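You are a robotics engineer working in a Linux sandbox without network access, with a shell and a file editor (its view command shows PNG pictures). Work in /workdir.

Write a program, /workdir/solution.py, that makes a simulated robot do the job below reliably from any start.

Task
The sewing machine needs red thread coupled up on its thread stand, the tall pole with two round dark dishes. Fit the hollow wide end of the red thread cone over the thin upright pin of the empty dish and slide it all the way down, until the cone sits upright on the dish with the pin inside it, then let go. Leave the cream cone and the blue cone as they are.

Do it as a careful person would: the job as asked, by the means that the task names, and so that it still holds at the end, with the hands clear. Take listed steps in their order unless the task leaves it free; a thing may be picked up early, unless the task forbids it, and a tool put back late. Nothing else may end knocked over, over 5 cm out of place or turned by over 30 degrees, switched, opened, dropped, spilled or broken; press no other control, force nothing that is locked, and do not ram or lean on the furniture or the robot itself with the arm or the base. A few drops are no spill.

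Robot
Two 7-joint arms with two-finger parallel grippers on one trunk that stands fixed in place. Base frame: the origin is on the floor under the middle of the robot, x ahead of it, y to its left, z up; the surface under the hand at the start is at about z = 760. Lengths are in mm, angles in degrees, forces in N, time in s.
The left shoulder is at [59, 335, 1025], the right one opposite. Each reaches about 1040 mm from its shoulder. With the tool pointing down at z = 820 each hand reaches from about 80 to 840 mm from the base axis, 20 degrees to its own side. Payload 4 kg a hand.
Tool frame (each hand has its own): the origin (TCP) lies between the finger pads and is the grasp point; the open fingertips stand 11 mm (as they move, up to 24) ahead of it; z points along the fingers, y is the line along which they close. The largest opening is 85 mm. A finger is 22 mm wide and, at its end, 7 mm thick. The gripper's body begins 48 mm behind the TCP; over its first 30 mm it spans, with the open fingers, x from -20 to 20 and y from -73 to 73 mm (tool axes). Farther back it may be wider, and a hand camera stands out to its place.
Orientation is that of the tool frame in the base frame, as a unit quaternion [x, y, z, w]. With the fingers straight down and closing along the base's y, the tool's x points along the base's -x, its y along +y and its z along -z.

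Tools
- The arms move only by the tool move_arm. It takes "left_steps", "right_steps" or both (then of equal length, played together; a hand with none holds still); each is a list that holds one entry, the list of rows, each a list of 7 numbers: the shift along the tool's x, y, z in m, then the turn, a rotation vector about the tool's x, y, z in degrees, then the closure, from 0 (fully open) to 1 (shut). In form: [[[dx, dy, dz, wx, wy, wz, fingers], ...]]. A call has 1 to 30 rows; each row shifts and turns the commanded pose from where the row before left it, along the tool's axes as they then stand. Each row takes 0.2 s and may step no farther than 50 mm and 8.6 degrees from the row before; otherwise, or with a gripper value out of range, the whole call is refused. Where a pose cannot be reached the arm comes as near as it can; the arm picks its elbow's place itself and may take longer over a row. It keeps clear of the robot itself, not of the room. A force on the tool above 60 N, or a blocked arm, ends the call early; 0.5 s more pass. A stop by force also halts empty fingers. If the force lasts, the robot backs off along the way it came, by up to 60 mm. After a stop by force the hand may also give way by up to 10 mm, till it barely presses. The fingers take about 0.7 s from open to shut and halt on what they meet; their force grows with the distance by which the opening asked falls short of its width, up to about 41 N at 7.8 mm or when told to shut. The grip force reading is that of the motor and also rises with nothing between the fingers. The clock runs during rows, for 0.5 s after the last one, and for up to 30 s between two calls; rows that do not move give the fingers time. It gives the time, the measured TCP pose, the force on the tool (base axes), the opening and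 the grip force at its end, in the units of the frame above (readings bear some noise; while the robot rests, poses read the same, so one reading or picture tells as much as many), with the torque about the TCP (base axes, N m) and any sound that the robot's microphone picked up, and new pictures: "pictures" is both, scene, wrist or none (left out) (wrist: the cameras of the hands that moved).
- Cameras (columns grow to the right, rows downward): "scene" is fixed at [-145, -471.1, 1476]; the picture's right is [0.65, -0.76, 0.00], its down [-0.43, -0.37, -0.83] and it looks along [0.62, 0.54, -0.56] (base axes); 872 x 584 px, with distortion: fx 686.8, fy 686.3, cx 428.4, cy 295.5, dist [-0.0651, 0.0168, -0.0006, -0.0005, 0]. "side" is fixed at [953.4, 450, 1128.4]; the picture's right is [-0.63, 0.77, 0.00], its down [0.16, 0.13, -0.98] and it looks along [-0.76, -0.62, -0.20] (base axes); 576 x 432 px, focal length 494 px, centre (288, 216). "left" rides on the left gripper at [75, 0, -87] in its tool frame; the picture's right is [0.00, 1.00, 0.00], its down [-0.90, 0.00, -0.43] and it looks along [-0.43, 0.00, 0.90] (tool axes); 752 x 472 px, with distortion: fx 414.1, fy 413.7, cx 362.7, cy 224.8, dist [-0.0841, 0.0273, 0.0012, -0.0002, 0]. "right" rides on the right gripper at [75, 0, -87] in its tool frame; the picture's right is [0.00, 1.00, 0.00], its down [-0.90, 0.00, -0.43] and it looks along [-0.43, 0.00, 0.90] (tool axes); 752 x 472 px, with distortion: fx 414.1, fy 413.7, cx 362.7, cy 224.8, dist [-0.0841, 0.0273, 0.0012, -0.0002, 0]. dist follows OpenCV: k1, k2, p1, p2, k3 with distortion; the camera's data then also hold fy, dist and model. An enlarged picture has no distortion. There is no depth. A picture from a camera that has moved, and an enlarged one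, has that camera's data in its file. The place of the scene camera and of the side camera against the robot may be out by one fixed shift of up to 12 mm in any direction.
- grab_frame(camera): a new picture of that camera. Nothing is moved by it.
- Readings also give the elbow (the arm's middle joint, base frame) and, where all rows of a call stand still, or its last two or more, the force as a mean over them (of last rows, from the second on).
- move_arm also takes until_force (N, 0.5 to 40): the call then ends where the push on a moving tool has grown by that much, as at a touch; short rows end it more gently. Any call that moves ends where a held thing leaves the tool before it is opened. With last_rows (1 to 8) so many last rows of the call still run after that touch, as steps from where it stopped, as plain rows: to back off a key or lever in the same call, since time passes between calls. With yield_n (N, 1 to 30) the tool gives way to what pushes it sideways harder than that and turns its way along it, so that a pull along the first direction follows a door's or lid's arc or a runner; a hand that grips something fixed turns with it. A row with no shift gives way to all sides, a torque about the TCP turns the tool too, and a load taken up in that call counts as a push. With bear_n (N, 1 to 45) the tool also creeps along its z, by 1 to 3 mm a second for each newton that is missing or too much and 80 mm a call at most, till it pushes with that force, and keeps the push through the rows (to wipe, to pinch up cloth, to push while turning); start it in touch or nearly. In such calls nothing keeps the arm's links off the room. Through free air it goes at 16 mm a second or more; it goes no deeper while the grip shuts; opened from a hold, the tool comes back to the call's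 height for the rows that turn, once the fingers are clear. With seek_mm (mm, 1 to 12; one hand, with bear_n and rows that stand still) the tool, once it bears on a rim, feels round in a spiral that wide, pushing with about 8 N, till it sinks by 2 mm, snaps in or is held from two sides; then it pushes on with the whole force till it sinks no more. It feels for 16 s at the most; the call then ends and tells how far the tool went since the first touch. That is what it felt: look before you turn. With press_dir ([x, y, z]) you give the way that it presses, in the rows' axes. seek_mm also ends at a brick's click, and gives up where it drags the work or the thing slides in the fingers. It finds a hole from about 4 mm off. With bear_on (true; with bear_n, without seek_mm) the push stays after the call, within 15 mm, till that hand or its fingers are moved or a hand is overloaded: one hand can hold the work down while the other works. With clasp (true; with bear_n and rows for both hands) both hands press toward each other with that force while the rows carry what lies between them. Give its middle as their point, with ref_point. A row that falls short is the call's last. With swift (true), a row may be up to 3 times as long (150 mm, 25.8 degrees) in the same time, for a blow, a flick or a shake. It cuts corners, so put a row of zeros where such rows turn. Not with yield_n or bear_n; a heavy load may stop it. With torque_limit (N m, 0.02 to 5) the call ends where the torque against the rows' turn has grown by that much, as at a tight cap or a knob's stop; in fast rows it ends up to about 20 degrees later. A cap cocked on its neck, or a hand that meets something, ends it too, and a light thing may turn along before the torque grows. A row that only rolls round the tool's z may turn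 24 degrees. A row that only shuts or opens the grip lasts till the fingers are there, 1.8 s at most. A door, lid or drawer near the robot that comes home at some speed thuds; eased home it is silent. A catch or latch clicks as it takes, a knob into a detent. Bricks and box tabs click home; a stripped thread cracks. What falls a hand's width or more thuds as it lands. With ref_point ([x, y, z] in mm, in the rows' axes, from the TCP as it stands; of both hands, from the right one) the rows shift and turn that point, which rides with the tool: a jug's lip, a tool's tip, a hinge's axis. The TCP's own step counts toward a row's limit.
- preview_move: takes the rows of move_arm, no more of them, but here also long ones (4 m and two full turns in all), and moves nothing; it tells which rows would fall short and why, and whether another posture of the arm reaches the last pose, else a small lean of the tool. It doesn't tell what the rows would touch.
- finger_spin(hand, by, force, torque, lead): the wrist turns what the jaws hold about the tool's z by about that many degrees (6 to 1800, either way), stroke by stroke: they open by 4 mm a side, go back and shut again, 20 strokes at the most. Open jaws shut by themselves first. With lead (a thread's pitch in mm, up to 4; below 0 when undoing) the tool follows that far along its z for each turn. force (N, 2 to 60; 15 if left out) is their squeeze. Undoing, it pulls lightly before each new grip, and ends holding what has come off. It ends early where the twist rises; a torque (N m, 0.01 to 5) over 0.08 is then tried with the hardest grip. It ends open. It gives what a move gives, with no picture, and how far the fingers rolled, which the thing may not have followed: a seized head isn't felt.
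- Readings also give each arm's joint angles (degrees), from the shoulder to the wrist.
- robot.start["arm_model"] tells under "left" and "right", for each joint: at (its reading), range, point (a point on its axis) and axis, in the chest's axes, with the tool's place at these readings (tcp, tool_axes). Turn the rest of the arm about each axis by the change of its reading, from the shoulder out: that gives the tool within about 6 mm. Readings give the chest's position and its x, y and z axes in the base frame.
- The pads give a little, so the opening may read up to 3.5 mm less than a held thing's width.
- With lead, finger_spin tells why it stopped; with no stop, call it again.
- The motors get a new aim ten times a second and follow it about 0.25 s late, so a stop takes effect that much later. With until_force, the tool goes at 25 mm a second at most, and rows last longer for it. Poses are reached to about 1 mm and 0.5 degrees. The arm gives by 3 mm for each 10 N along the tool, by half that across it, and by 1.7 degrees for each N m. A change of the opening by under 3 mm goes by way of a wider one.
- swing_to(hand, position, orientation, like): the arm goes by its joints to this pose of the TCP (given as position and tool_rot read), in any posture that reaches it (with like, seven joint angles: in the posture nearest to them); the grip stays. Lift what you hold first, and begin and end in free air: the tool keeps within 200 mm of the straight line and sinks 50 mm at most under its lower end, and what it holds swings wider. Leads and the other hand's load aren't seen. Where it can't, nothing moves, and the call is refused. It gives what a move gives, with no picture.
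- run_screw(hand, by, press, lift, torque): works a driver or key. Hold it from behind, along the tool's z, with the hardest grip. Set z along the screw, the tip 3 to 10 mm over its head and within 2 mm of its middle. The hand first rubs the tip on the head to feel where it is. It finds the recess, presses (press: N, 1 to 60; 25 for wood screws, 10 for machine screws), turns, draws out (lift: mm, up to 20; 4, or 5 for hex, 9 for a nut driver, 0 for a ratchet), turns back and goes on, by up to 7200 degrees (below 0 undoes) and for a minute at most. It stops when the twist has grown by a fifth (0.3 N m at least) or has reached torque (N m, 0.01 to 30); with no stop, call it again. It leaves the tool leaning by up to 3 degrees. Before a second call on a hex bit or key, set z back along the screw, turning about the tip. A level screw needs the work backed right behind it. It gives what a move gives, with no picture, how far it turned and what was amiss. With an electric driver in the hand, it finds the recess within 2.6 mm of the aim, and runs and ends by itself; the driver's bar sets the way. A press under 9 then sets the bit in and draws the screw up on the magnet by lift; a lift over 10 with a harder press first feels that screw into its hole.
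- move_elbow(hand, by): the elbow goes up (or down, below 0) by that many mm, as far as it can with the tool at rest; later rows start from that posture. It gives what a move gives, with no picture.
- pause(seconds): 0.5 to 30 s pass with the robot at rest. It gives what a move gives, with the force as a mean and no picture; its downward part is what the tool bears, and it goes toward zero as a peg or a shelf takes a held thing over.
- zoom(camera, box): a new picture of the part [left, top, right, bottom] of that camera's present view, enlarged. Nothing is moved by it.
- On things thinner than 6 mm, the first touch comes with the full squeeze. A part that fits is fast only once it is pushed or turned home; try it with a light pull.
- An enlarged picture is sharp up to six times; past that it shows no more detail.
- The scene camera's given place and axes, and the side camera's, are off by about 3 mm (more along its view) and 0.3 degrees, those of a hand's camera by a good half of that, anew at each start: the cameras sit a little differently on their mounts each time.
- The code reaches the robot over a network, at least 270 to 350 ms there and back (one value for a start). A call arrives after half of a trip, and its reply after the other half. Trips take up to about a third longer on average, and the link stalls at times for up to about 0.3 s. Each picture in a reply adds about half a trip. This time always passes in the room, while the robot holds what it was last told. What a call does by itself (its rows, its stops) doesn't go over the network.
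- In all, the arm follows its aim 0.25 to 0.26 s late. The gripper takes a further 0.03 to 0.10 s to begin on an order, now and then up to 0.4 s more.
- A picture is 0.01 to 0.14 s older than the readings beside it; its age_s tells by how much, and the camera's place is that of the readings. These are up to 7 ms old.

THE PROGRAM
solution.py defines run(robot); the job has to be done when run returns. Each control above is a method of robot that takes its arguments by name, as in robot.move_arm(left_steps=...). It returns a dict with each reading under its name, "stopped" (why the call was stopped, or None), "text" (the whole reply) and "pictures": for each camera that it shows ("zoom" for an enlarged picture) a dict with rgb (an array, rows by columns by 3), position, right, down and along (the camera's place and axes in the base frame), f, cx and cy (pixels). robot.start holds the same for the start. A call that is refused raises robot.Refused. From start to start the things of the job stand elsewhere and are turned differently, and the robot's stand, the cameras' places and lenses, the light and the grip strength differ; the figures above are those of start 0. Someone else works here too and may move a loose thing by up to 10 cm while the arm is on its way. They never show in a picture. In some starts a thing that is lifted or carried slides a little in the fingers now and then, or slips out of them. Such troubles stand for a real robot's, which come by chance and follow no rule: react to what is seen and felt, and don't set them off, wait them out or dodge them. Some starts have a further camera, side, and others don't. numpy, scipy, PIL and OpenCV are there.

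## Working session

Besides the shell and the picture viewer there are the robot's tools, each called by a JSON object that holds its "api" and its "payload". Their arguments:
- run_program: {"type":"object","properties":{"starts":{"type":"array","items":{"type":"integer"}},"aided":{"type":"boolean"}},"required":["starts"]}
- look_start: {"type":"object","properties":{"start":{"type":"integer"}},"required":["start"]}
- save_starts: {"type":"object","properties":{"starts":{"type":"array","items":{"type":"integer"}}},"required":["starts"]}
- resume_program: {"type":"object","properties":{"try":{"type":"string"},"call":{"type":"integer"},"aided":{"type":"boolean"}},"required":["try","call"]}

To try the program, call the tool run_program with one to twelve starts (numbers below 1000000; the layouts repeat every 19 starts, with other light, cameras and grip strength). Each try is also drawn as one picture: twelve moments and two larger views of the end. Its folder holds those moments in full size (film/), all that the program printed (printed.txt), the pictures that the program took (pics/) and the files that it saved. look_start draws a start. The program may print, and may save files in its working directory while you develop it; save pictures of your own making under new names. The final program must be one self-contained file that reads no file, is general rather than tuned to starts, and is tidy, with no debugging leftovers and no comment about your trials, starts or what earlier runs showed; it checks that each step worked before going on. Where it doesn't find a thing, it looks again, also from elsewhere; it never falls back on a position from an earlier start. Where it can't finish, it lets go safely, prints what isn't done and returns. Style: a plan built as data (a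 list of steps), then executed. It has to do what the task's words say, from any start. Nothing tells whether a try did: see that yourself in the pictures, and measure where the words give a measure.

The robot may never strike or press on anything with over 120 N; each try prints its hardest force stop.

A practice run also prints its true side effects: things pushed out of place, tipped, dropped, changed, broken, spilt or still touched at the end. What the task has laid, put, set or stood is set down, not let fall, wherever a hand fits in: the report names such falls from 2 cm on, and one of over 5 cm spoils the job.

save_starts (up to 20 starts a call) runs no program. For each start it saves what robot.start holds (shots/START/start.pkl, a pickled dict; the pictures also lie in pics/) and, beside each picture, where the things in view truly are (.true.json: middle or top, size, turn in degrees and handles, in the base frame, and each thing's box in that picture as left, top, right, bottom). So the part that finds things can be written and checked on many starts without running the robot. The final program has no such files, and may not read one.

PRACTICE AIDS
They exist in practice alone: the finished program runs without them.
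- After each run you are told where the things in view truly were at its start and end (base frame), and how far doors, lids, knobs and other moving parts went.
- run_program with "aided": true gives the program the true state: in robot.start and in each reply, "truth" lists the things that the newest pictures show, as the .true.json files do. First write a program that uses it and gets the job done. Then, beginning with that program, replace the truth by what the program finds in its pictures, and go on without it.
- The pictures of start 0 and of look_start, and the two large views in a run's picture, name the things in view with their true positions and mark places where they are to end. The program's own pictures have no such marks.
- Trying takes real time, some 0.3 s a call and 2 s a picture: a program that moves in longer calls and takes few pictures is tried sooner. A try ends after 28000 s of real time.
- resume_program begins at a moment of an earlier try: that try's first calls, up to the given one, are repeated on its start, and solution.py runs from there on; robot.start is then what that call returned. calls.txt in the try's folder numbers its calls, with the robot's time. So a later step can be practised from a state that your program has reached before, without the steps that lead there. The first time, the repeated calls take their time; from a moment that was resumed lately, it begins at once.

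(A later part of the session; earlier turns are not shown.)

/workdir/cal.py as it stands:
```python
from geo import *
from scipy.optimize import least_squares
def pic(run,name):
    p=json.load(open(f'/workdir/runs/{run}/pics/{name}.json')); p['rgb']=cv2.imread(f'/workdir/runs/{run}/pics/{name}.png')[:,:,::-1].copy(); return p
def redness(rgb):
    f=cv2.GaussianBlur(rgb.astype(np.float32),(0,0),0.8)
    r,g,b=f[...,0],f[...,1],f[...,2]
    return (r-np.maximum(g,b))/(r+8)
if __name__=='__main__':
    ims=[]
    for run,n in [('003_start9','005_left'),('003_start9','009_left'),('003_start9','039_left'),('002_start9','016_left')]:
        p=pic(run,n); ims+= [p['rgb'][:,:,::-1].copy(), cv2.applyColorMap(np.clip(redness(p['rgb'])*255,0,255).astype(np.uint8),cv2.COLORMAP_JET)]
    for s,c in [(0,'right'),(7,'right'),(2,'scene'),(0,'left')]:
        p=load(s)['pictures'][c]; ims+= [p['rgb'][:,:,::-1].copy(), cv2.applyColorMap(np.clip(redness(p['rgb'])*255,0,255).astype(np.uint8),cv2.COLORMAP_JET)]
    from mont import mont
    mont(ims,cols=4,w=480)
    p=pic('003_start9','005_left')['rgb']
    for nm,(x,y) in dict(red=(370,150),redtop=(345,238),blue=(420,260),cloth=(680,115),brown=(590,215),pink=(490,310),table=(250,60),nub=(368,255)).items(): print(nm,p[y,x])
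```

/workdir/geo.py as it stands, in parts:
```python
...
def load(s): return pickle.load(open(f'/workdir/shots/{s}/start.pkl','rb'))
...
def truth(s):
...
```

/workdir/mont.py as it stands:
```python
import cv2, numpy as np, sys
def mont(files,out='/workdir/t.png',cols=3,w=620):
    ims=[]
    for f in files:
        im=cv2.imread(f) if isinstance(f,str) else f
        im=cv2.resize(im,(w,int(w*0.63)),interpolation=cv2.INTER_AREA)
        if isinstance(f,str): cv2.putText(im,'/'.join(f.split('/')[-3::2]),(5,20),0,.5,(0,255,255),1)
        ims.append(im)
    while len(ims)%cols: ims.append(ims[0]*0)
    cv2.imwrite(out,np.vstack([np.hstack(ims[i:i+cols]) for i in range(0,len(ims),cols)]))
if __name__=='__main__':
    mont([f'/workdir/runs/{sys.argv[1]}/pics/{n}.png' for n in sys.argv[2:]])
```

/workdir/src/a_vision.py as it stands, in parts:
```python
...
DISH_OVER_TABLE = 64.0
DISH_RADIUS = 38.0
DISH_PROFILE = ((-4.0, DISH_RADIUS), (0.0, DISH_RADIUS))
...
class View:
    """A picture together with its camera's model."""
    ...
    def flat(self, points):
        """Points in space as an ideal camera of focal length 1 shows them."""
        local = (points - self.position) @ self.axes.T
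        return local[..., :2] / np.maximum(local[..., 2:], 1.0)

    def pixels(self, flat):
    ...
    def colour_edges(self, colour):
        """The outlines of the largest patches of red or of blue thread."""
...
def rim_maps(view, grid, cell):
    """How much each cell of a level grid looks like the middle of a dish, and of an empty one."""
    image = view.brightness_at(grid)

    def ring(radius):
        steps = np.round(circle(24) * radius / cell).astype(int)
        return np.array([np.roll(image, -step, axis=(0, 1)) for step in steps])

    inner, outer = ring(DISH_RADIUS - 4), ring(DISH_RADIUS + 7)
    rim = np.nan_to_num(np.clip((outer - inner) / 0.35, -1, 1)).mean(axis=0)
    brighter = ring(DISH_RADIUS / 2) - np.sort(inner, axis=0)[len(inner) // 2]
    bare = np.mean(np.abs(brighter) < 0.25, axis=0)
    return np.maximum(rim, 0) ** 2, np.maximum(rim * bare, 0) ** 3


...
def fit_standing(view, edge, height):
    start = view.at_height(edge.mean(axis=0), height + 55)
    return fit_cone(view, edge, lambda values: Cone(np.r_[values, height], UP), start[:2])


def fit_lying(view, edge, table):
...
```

View /workdir/t.png

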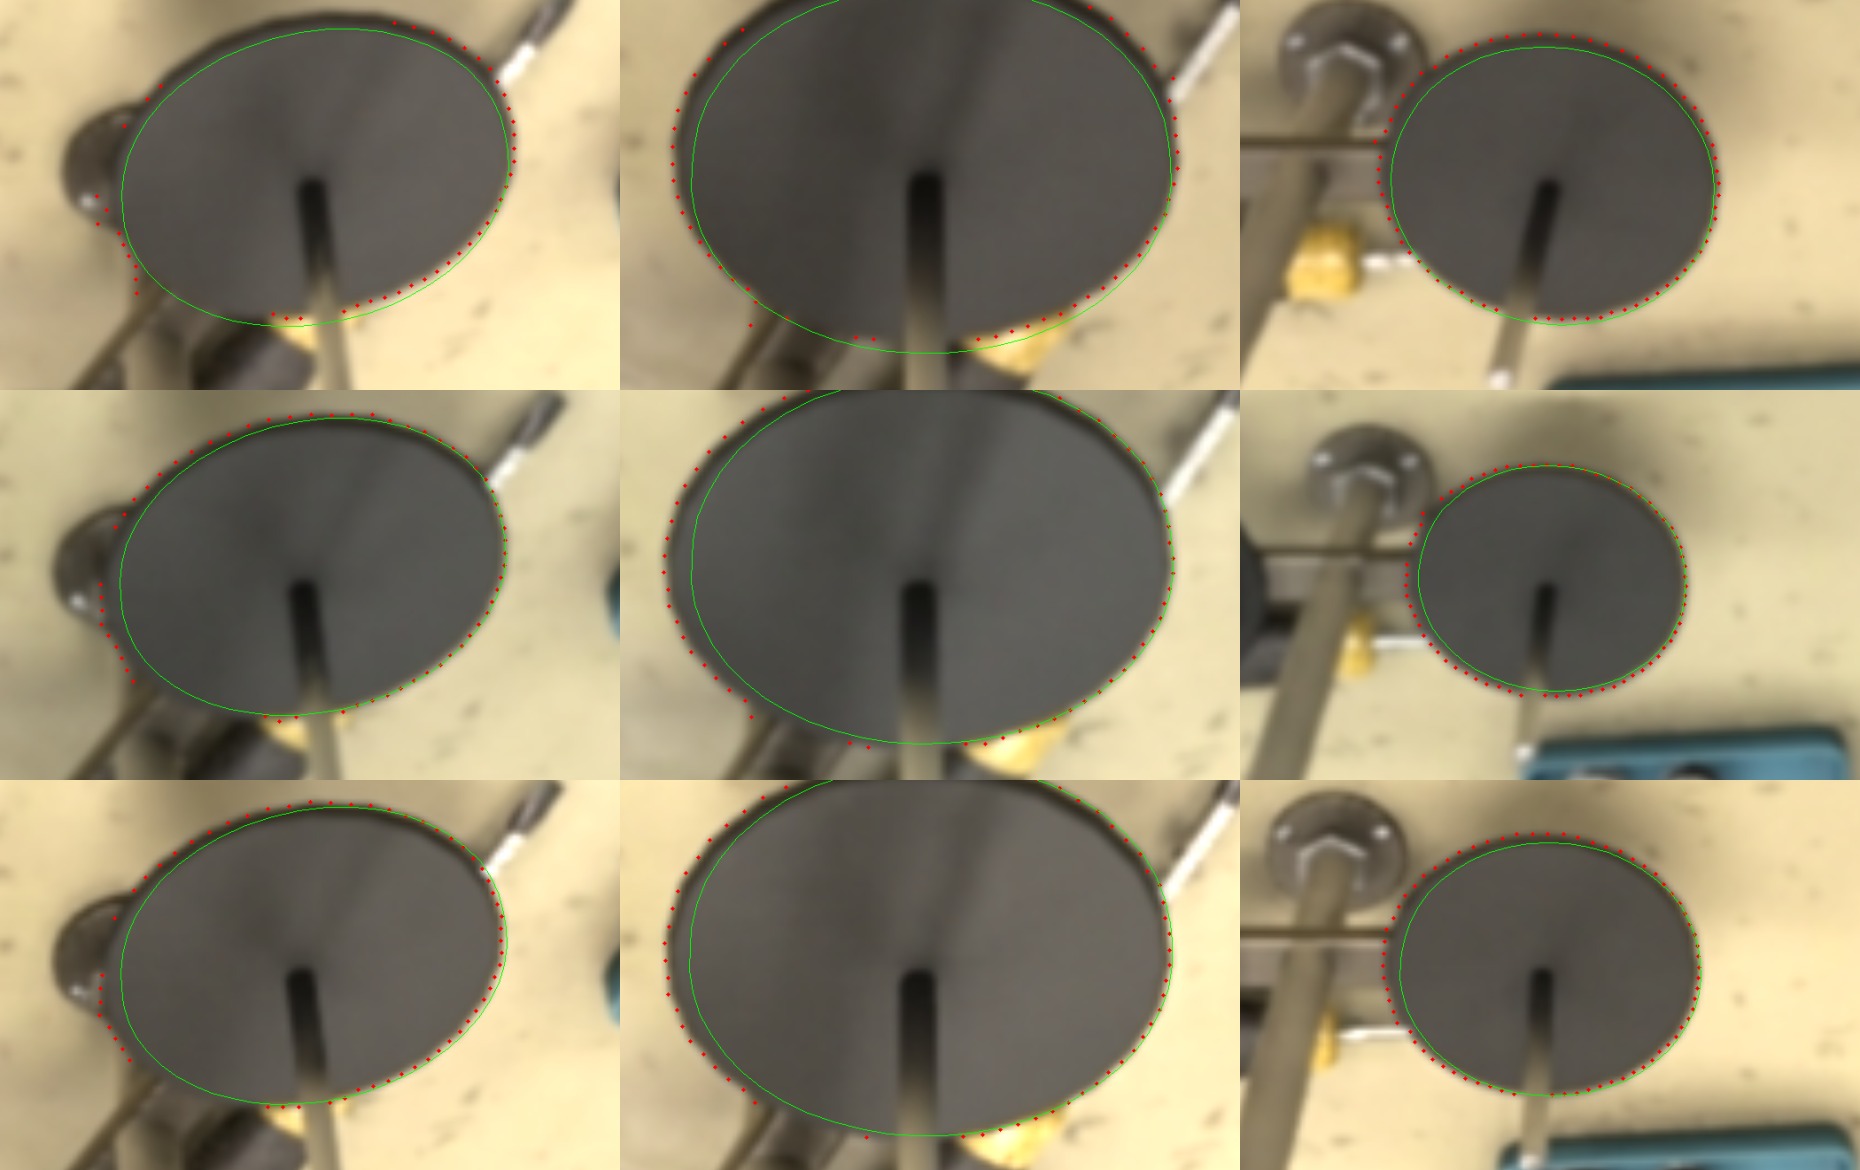

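```bash
cd /workdir && sed -i 's/^DISH_RADIUS = 38.0/DISH_RADIUS = 40.3/; s/^DISH_PROFILE = .*/DISH_PROFILE = ((-4.0, DISH_RADIUS), (-2.0, DISH_RADIUS), (0.0, 38.0))/; s/ring(DISH_RADIUS - 4), ring(DISH_RADIUS + 7)/ring(DISH_RADIUS - 5), ring(DISH_RADIUS + 6)/' src/a_vision.py && head -30 runs/005_start0/calls.txt | cut -c1-150; grep -n "^---" runs/005_start0/log.txt | cut -c1-50; cat runs/005_start0/pics/015_left.json | head -50 | tr -d ' \n'; ls runs/006_start0/pics | grep png | tr '\n' ' '; grep -n "^---" runs/006_start0/log.txt | cut -c1-50
```

```text
1 2.0 s move_arm
2 14.3 s swing_to
3 14.6 s grab_frame
4 16.4 s move_arm
5 18.2 s move_arm
6 21.8 s move_arm
7 24.0 s move_arm
8 25.4 s move_arm
9 26.8 s move_arm
10 28.8 s move_arm
11 30.8 s move_arm
12 32.2 s move_arm
13 36.1 s move_arm
14 38.8 s move_arm
15 40.8 s move_arm
16 42.3 s move_arm
17 44.1 s move_arm
18 46.1 s move_arm
1:--- park stopped None
25:--- swing stopped None
48:--- left stopped None
53:--- dish stopped None
77:--- via stopped None
101:--- pre stopped None
125:--- pre stopped None
149:--- pre stopped None
173:--- pre stopped None
197:--- at stopped None
221:--- shut stopped None
247:--- lift stopped None
271:--- near stopped None
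295:--- up stopped None
319:--- over stopped None
343:--- down stopped stopped in row 2 (left hand):
368:--- open stopped None
394:--- away stopped None
{"position":[328.2,7.2,876.8],"right":[0.9996,-0.0275,0.006],"down":[-0.017,-0.4182,0.9082],"along":[-0.0224,-0.908,-0.4185],"f":414.1,"cx":362.7,"cy":224.8,"fy":413.7,"dist":[-0.0841,0.0273,0.0012,-0.0002,0],"model":"radial","age_s":0.118}000_left.png 000_right.png 000_scene.png 000_side.png 004_left.png 005_left.png 006_left.png 008_left.png 009_left.png 010_left.png 011_left.png 013_left.png 016_right.png 017_left.png 018_scene.png 1:--- park stopped None
25:--- swing stopped None
48:--- pre stopped None
72:--- pre stopped None
96:--- pre stopped None
120:--- pre stopped None
144:--- pre stopped None
168:--- at stopped None
192:--- shut stopped None
218:--- lift stopped stopped in row 6 (left hand):
243:--- pause stopped None
268:--- right stopped None
273:--- left stopped None
278:--- scene stopped None
```

```bash
cd /workdir && cat > t_cone.py <<'EOF'
import sys,time; sys.path.insert(0,'src')
from a_vision import *
from geo import load,truth
np.set_printoptions(precision=0,suppress=True,linewidth=200)
for s in range(38):
    d=load(s); red,dish=truth(s); out=[]
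    for col,tr in (('red',red-[0,0,58]),('blue',dish+[-185,-410,-64])):
      o=[]
      for k,p in d['pictures'].items():
        v=View(p)
        for e in v.colour_edges(col):
            sc,c=fit_standing(v,e,760)
            sl,cl=fit_lying(v,e,760) if col=='red' else (0,None)
            err=np.linalg.norm(c.foot-tr)
            if err<40 or max(sc,sl)>.15: o.append(f"{k[:2]}:{sc:.2f}/{sl:.2f}({err:.0f})")
      out.append(col+' '+' '.join(o))
    print(s,' | '.join(out))
EOF
time python t_cone.py
```

```text
0 red sc:0.79/0.70(3) ri:0.30/0.13(1) si:0.88/0.37(21) si:0.09/0.19(1721) | blue ri:0.14/0.00(12) si:0.40/0.00(32)
1 red sc:0.10/0.34(14) sc:0.07/0.18(1795) ri:0.70/0.34(1) le:0.72/0.55(1) si:0.87/0.40(9) si:0.10/0.26(555) | blue sc:0.72/0.00(9) ri:0.11/0.00(12) si:0.23/0.00(12)
2 red sc:0.82/0.52(11) ri:1.00/0.19(1) le:0.50/0.44(2) si:0.84/0.42(13) si:0.24/0.36(653) | blue sc:0.67/0.00(17) ri:0.26/0.00(2) si:0.82/0.00(14) si:0.19/0.00(853)
3 red sc:0.42/0.36(7) ri:1.00/0.21(3) le:0.74/0.49(2) si:0.85/0.41(11) | blue sc:0.58/0.00(5) ri:0.14/0.00(16) si:0.26/0.00(18)
4 red sc:0.62/0.65(6) le:0.23/0.16(2) si:0.89/0.39(5) si:0.19/0.26(649) | blue sc:0.46/0.00(10) ri:0.13/0.00(4) si:0.54/0.00(10)
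5 red sc:0.81/0.56(6) sc:0.24/0.24(787) ri:1.00/0.21(1) le:0.70/0.35(3) si:0.82/0.41(5) | blue sc:0.63/0.00(8) sc:0.17/0.00(1238) sc:0.20/0.00(1068) ri:0.07/0.00(8) si:0.74/0.00(12)
6 red sc:0.76/0.67(9) ri:1.00/0.20(2) le:0.67/0.51(1) si:0.87/0.39(16) | blue sc:0.23/0.00(541) sc:0.58/0.00(8) sc:0.18/0.00(1021) ri:0.12/0.00(11) si:0.89/0.00(25)
7 red sc:0.61/0.58(9) ri:1.00/0.21(2) le:0.72/0.52(4) si:0.89/0.43(12) | blue sc:0.17/0.00(536) sc:0.16/0.00(965) sc:0.13/0.00(8) ri:0.13/0.00(13) le:0.31/0.00(3) si:0.14/0.00(22)
8 red sc:0.79/0.58(7) ri:0.77/0.30(1) le:0.74/0.48(4) le:0.06/0.16(432) si:0.63/0.38(4) si:0.09/0.21(1749) | blue sc:0.16/0.00(541) sc:0.19/0.00(977) ri:0.12/0.00(7) si:0.23/0.00(49)
9 red sc:0.73/0.52(2) sc:0.23/0.23(825) ri:1.00/0.23(4) le:0.59/0.48(3) si:0.91/0.40(12) | blue sc:0.50/0.00(1) sc:0.29/0.00(1012) ri:0.09/0.00(12) si:0.13/0.00(11)
10 red sc:0.75/0.68(13) sc:0.24/0.29(924) ri:0.40/0.17(1) si:0.93/0.43(5) | blue sc:0.15/0.00(220) sc:0.40/0.00(9) sc:0.42/0.00(1068) ri:0.25/0.00(2) si:0.73/0.00(12)
11 red sc:0.74/0.70(5) ri:1.00/0.18(3) le:0.74/0.56(3) si:0.82/0.41(7) si:0.20/0.27(777) | blue sc:0.42/0.00(2) ri:0.17/0.00(17) le:0.23/0.00(13) si:0.77/0.00(6) si:0.17/0.00(917)
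12 red sc:0.78/0.65(7) sc:0.25/0.25(836) ri:1.00/0.35(1) le:0.74/0.47(1) si:0.48/0.41(88) si:0.18/0.28(553) | blue sc:0.67/0.00(8) sc:0.36/0.00(1047) sc:0.16/0.00(1250) ri:0.10/0.00(8) si:0.39/0.00(869)
13 red sc:0.79/0.56(2) ri:1.00/0.19(3) le:0.72/0.39(1) si:0.93/0.42(12) | blue sc:0.17/0.00(4) ri:0.22/0.00(10) si:0.73/0.00(23)
14 red sc:0.82/0.56(3) sc:0.12/0.30(1790) ri:1.00/0.29(2) ri:0.01/0.25(318) le:0.72/0.43(2) si:0.75/0.40(9) si:0.19/0.27(569) | blue sc:0.77/0.00(3) ri:0.13/0.00(9) si:0.08/0.00(17)
15 red sc:0.84/0.57(4) si:0.73/0.38(10) si:0.17/0.26(569) | blue sc:0.24/0.00(211) sc:0.14/0.00(16) ri:0.19/0.00(184) ri:0.17/0.00(1) si:0.76/0.00(11) si:0.19/0.00(857)
16 red sc:0.74/0.50(2) ri:1.00/0.36(0) le:0.71/0.44(4) si:0.78/0.40(11) si:0.09/0.19(1752) | blue sc:0.19/0.00(549) sc:0.49/0.00(4) sc:0.20/0.00(1044) ri:0.13/0.00(8) si:0.47/0.00(19)
17 red sc:0.77/0.73(4) sc:0.24/0.29(838) ri:1.00/0.36(2) le:0.72/0.49(3) si:0.66/0.40(15) si:0.24/0.34(661) | blue sc:0.16/0.00(1055) ri:0.16/0.00(198) ri:0.09/0.00(9) si:0.74/0.00(15) si:0.19/0.00(931)
18 red sc:0.71/0.51(14) si:0.67/0.37(7) | blue ri:0.08/0.00(8) si:0.57/0.00(15)
19 red sc:0.64/0.49(8) sc:0.23/0.24(819) ri:0.31/0.13(3) si:0.72/0.47(7) | blue sc:0.66/0.00(7) sc:0.20/0.00(1049) ri:0.15/0.00(15) si:0.81/0.00(5) si:0.15/0.00(536) si:0.20/0.00(871)
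20 red sc:0.32/0.24(7) sc:0.20/0.22(835) ri:0.73/0.35(2) le:0.70/0.41(3) si:1.00/0.38(12) si:0.20/0.17(617) si:0.11/0.23(1793) | blue sc:0.77/0.00(10) sc:0.18/0.00(1044) ri:0.36/0.00(1) si:0.28/0.00(40)
21 red sc:0.78/0.78(5) ri:1.00/0.31(1) si:0.83/0.44(16) | blue sc:0.43/0.00(8) ri:0.17/0.00(3) si:0.83/0.00(14) si:0.20/0.00(830)
22 red sc:0.74/0.48(5) ri:1.00/0.15(1) ri:0.03/0.05(21) le:0.14/0.16(1) si:1.00/0.42(21) | blue sc:0.07/0.00(25) sc:0.16/0.00(515) ri:0.14/0.00(1) si:0.89/0.00(29)
23 red sc:0.71/0.52(4) ri:0.03/0.21(379) le:0.35/0.35(1) si:0.60/0.33(33) si:0.18/0.27(489) | blue sc:0.80/0.00(8) ri:0.10/0.00(14) si:0.17/0.00(833)
24 red sc:0.79/0.60(12) sc:0.23/0.24(755) ri:1.00/0.28(3) le:0.71/0.41(2) si:0.79/0.38(20) | blue sc:0.29/0.00(9) ri:0.18/0.00(2) si:0.61/0.00(33)
25 red sc:0.82/0.58(12) ri:1.00/0.20(2) le:0.72/0.44(4) si:0.63/0.39(7) si:0.21/0.27(725) | blue sc:0.78/0.00(16) sc:0.17/0.00(204) ri:0.16/0.00(1) le:0.31/0.00(8) si:0.71/0.00(8) si:0.19/0.00(910)
26 red sc:0.44/0.41(5) ri:0.19/0.13(2) si:0.54/0.42(5) | blue sc:0.46/0.00(6) ri:0.55/0.00(2) si:0.17/0.00(3) si:0.17/0.00(775)
27 red sc:0.78/0.70(9) sc:0.25/0.32(960) ri:1.00/0.29(1) le:0.75/0.51(1) si:1.00/0.39(7) | blue sc:0.23/0.00(241) sc:0.33/0.00(1097) sc:0.46/0.00(10) ri:0.18/0.00(2) si:0.31/0.00(24)
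28 red sc:0.85/0.65(1) sc:0.08/0.25(1667) ri:1.00/0.15(1) le:0.66/0.34(3) si:0.81/0.54(8) | blue sc:0.08/0.00(11) ri:0.22/0.00(183) ri:0.36/0.00(1) si:0.11/0.00(6) si:0.19/0.00(1101) si:0.19/0.00(875)
29 red sc:0.74/0.58(2) si:0.78/0.45(28) si:0.08/0.18(1707) | blue ri:0.16/0.00(200) ri:0.46/0.00(1) si:0.56/0.00(40)
30 red sc:0.77/0.66(7) ri:1.00/0.16(3) le:0.48/0.41(2) si:0.84/0.44(6) | blue sc:0.50/0.00(8) sc:0.20/0.00(539) ri:0.29/0.00(3) si:0.31/0.00(4)
31 red sc:0.28/0.24(9) ri:1.00/0.23(1) le:0.73/0.42(2) si:0.87/0.40(10) | blue sc:0.41/0.00(14) ri:0.24/0.00(2)
32 red sc:0.76/0.61(5) ri:1.00/0.17(1) le:0.72/0.47(3) si:0.88/0.40(16) | blue sc:0.22/0.00(33) ri:0.24/0.00(8) si:0.90/0.00(26)
33 red sc:0.78/0.74(4) ri:1.00/0.26(2) si:0.71/0.50(17) | blue sc:0.17/0.00(1042) ri:0.30/0.00(2) si:0.68/0.00(26)
34 red sc:0.59/0.57(13) si:0.93/0.38(4) | blue sc:0.16/0.00(537) ri:0.16/0.00(182) ri:0.18/0.00(1) si:0.81/0.00(13)
35 red sc:0.76/0.61(2) ri:0.70/0.29(5) le:0.66/0.42(1) si:0.84/0.45(9) si:0.21/0.28(669) | blue ri:0.84/0.00(3) si:0.79/0.00(17) si:0.42/0.00(923)
36 red sc:0.77/0.73(3) sc:0.09/0.23(847) ri:0.72/0.22(4) le:0.74/0.47(2) si:0.79/0.44(4) | blue sc:0.57/0.00(3) sc:0.23/0.00(1051) ri:0.14/0.00(4) si:0.54/0.00(8)
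37 red sc:0.61/0.59(12) ri:0.36/0.16(1) si:0.91/0.38(18) si:0.11/0.23(1763) | blue sc:0.52/0.00(14) sc:0.21/0.00(1060) ri:0.15/0.00(3) si:0.89/0.00(27)
real	3m39.227s
user	3m22.224s
sys	0m1.340s
```

```bash
cd /workdir && cat > t_blue.py <<'EOF'
import sys,time; sys.path.insert(0,'src')
from a_vision import *
from geo import load,truth
from cal import pic
from mont import mont
ims=[]
L=[(s,load(s)['pictures']['right']) for s in (0,3,9,23)]+[(s,pic(f'005_start{s}','004_left')) for s in (0,3,7,8)]+[(0,pic('006_start0','016_right'))]
for s,p in L:
    red,dish=truth(s); v=View(p); c=v.pixels(v.flat(dish+[-185,-410,-6])); x0,y0=(c-[70,45]).astype(int)
    M=np.float32([[4,0,-4*x0],[0,4,-4*y0]])
    r,g,b=np.moveaxis(v.rgb,-1,0); st=(b-r)/(b+8)
    ims.append(cv2.warpAffine(np.clip(v.rgb[:,:,::-1]*1.8,0,255).astype(np.uint8),M,(560,360)))
    ims.append(cv2.warpAffine(cv2.applyColorMap(np.clip((st+.2)*255/.8,0,255).astype(np.uint8),cv2.COLORMAP_JET),M,(560,360)))
mont(ims,cols=6,w=320)
EOF
python t_blue.py
```

```text
(no output)
```

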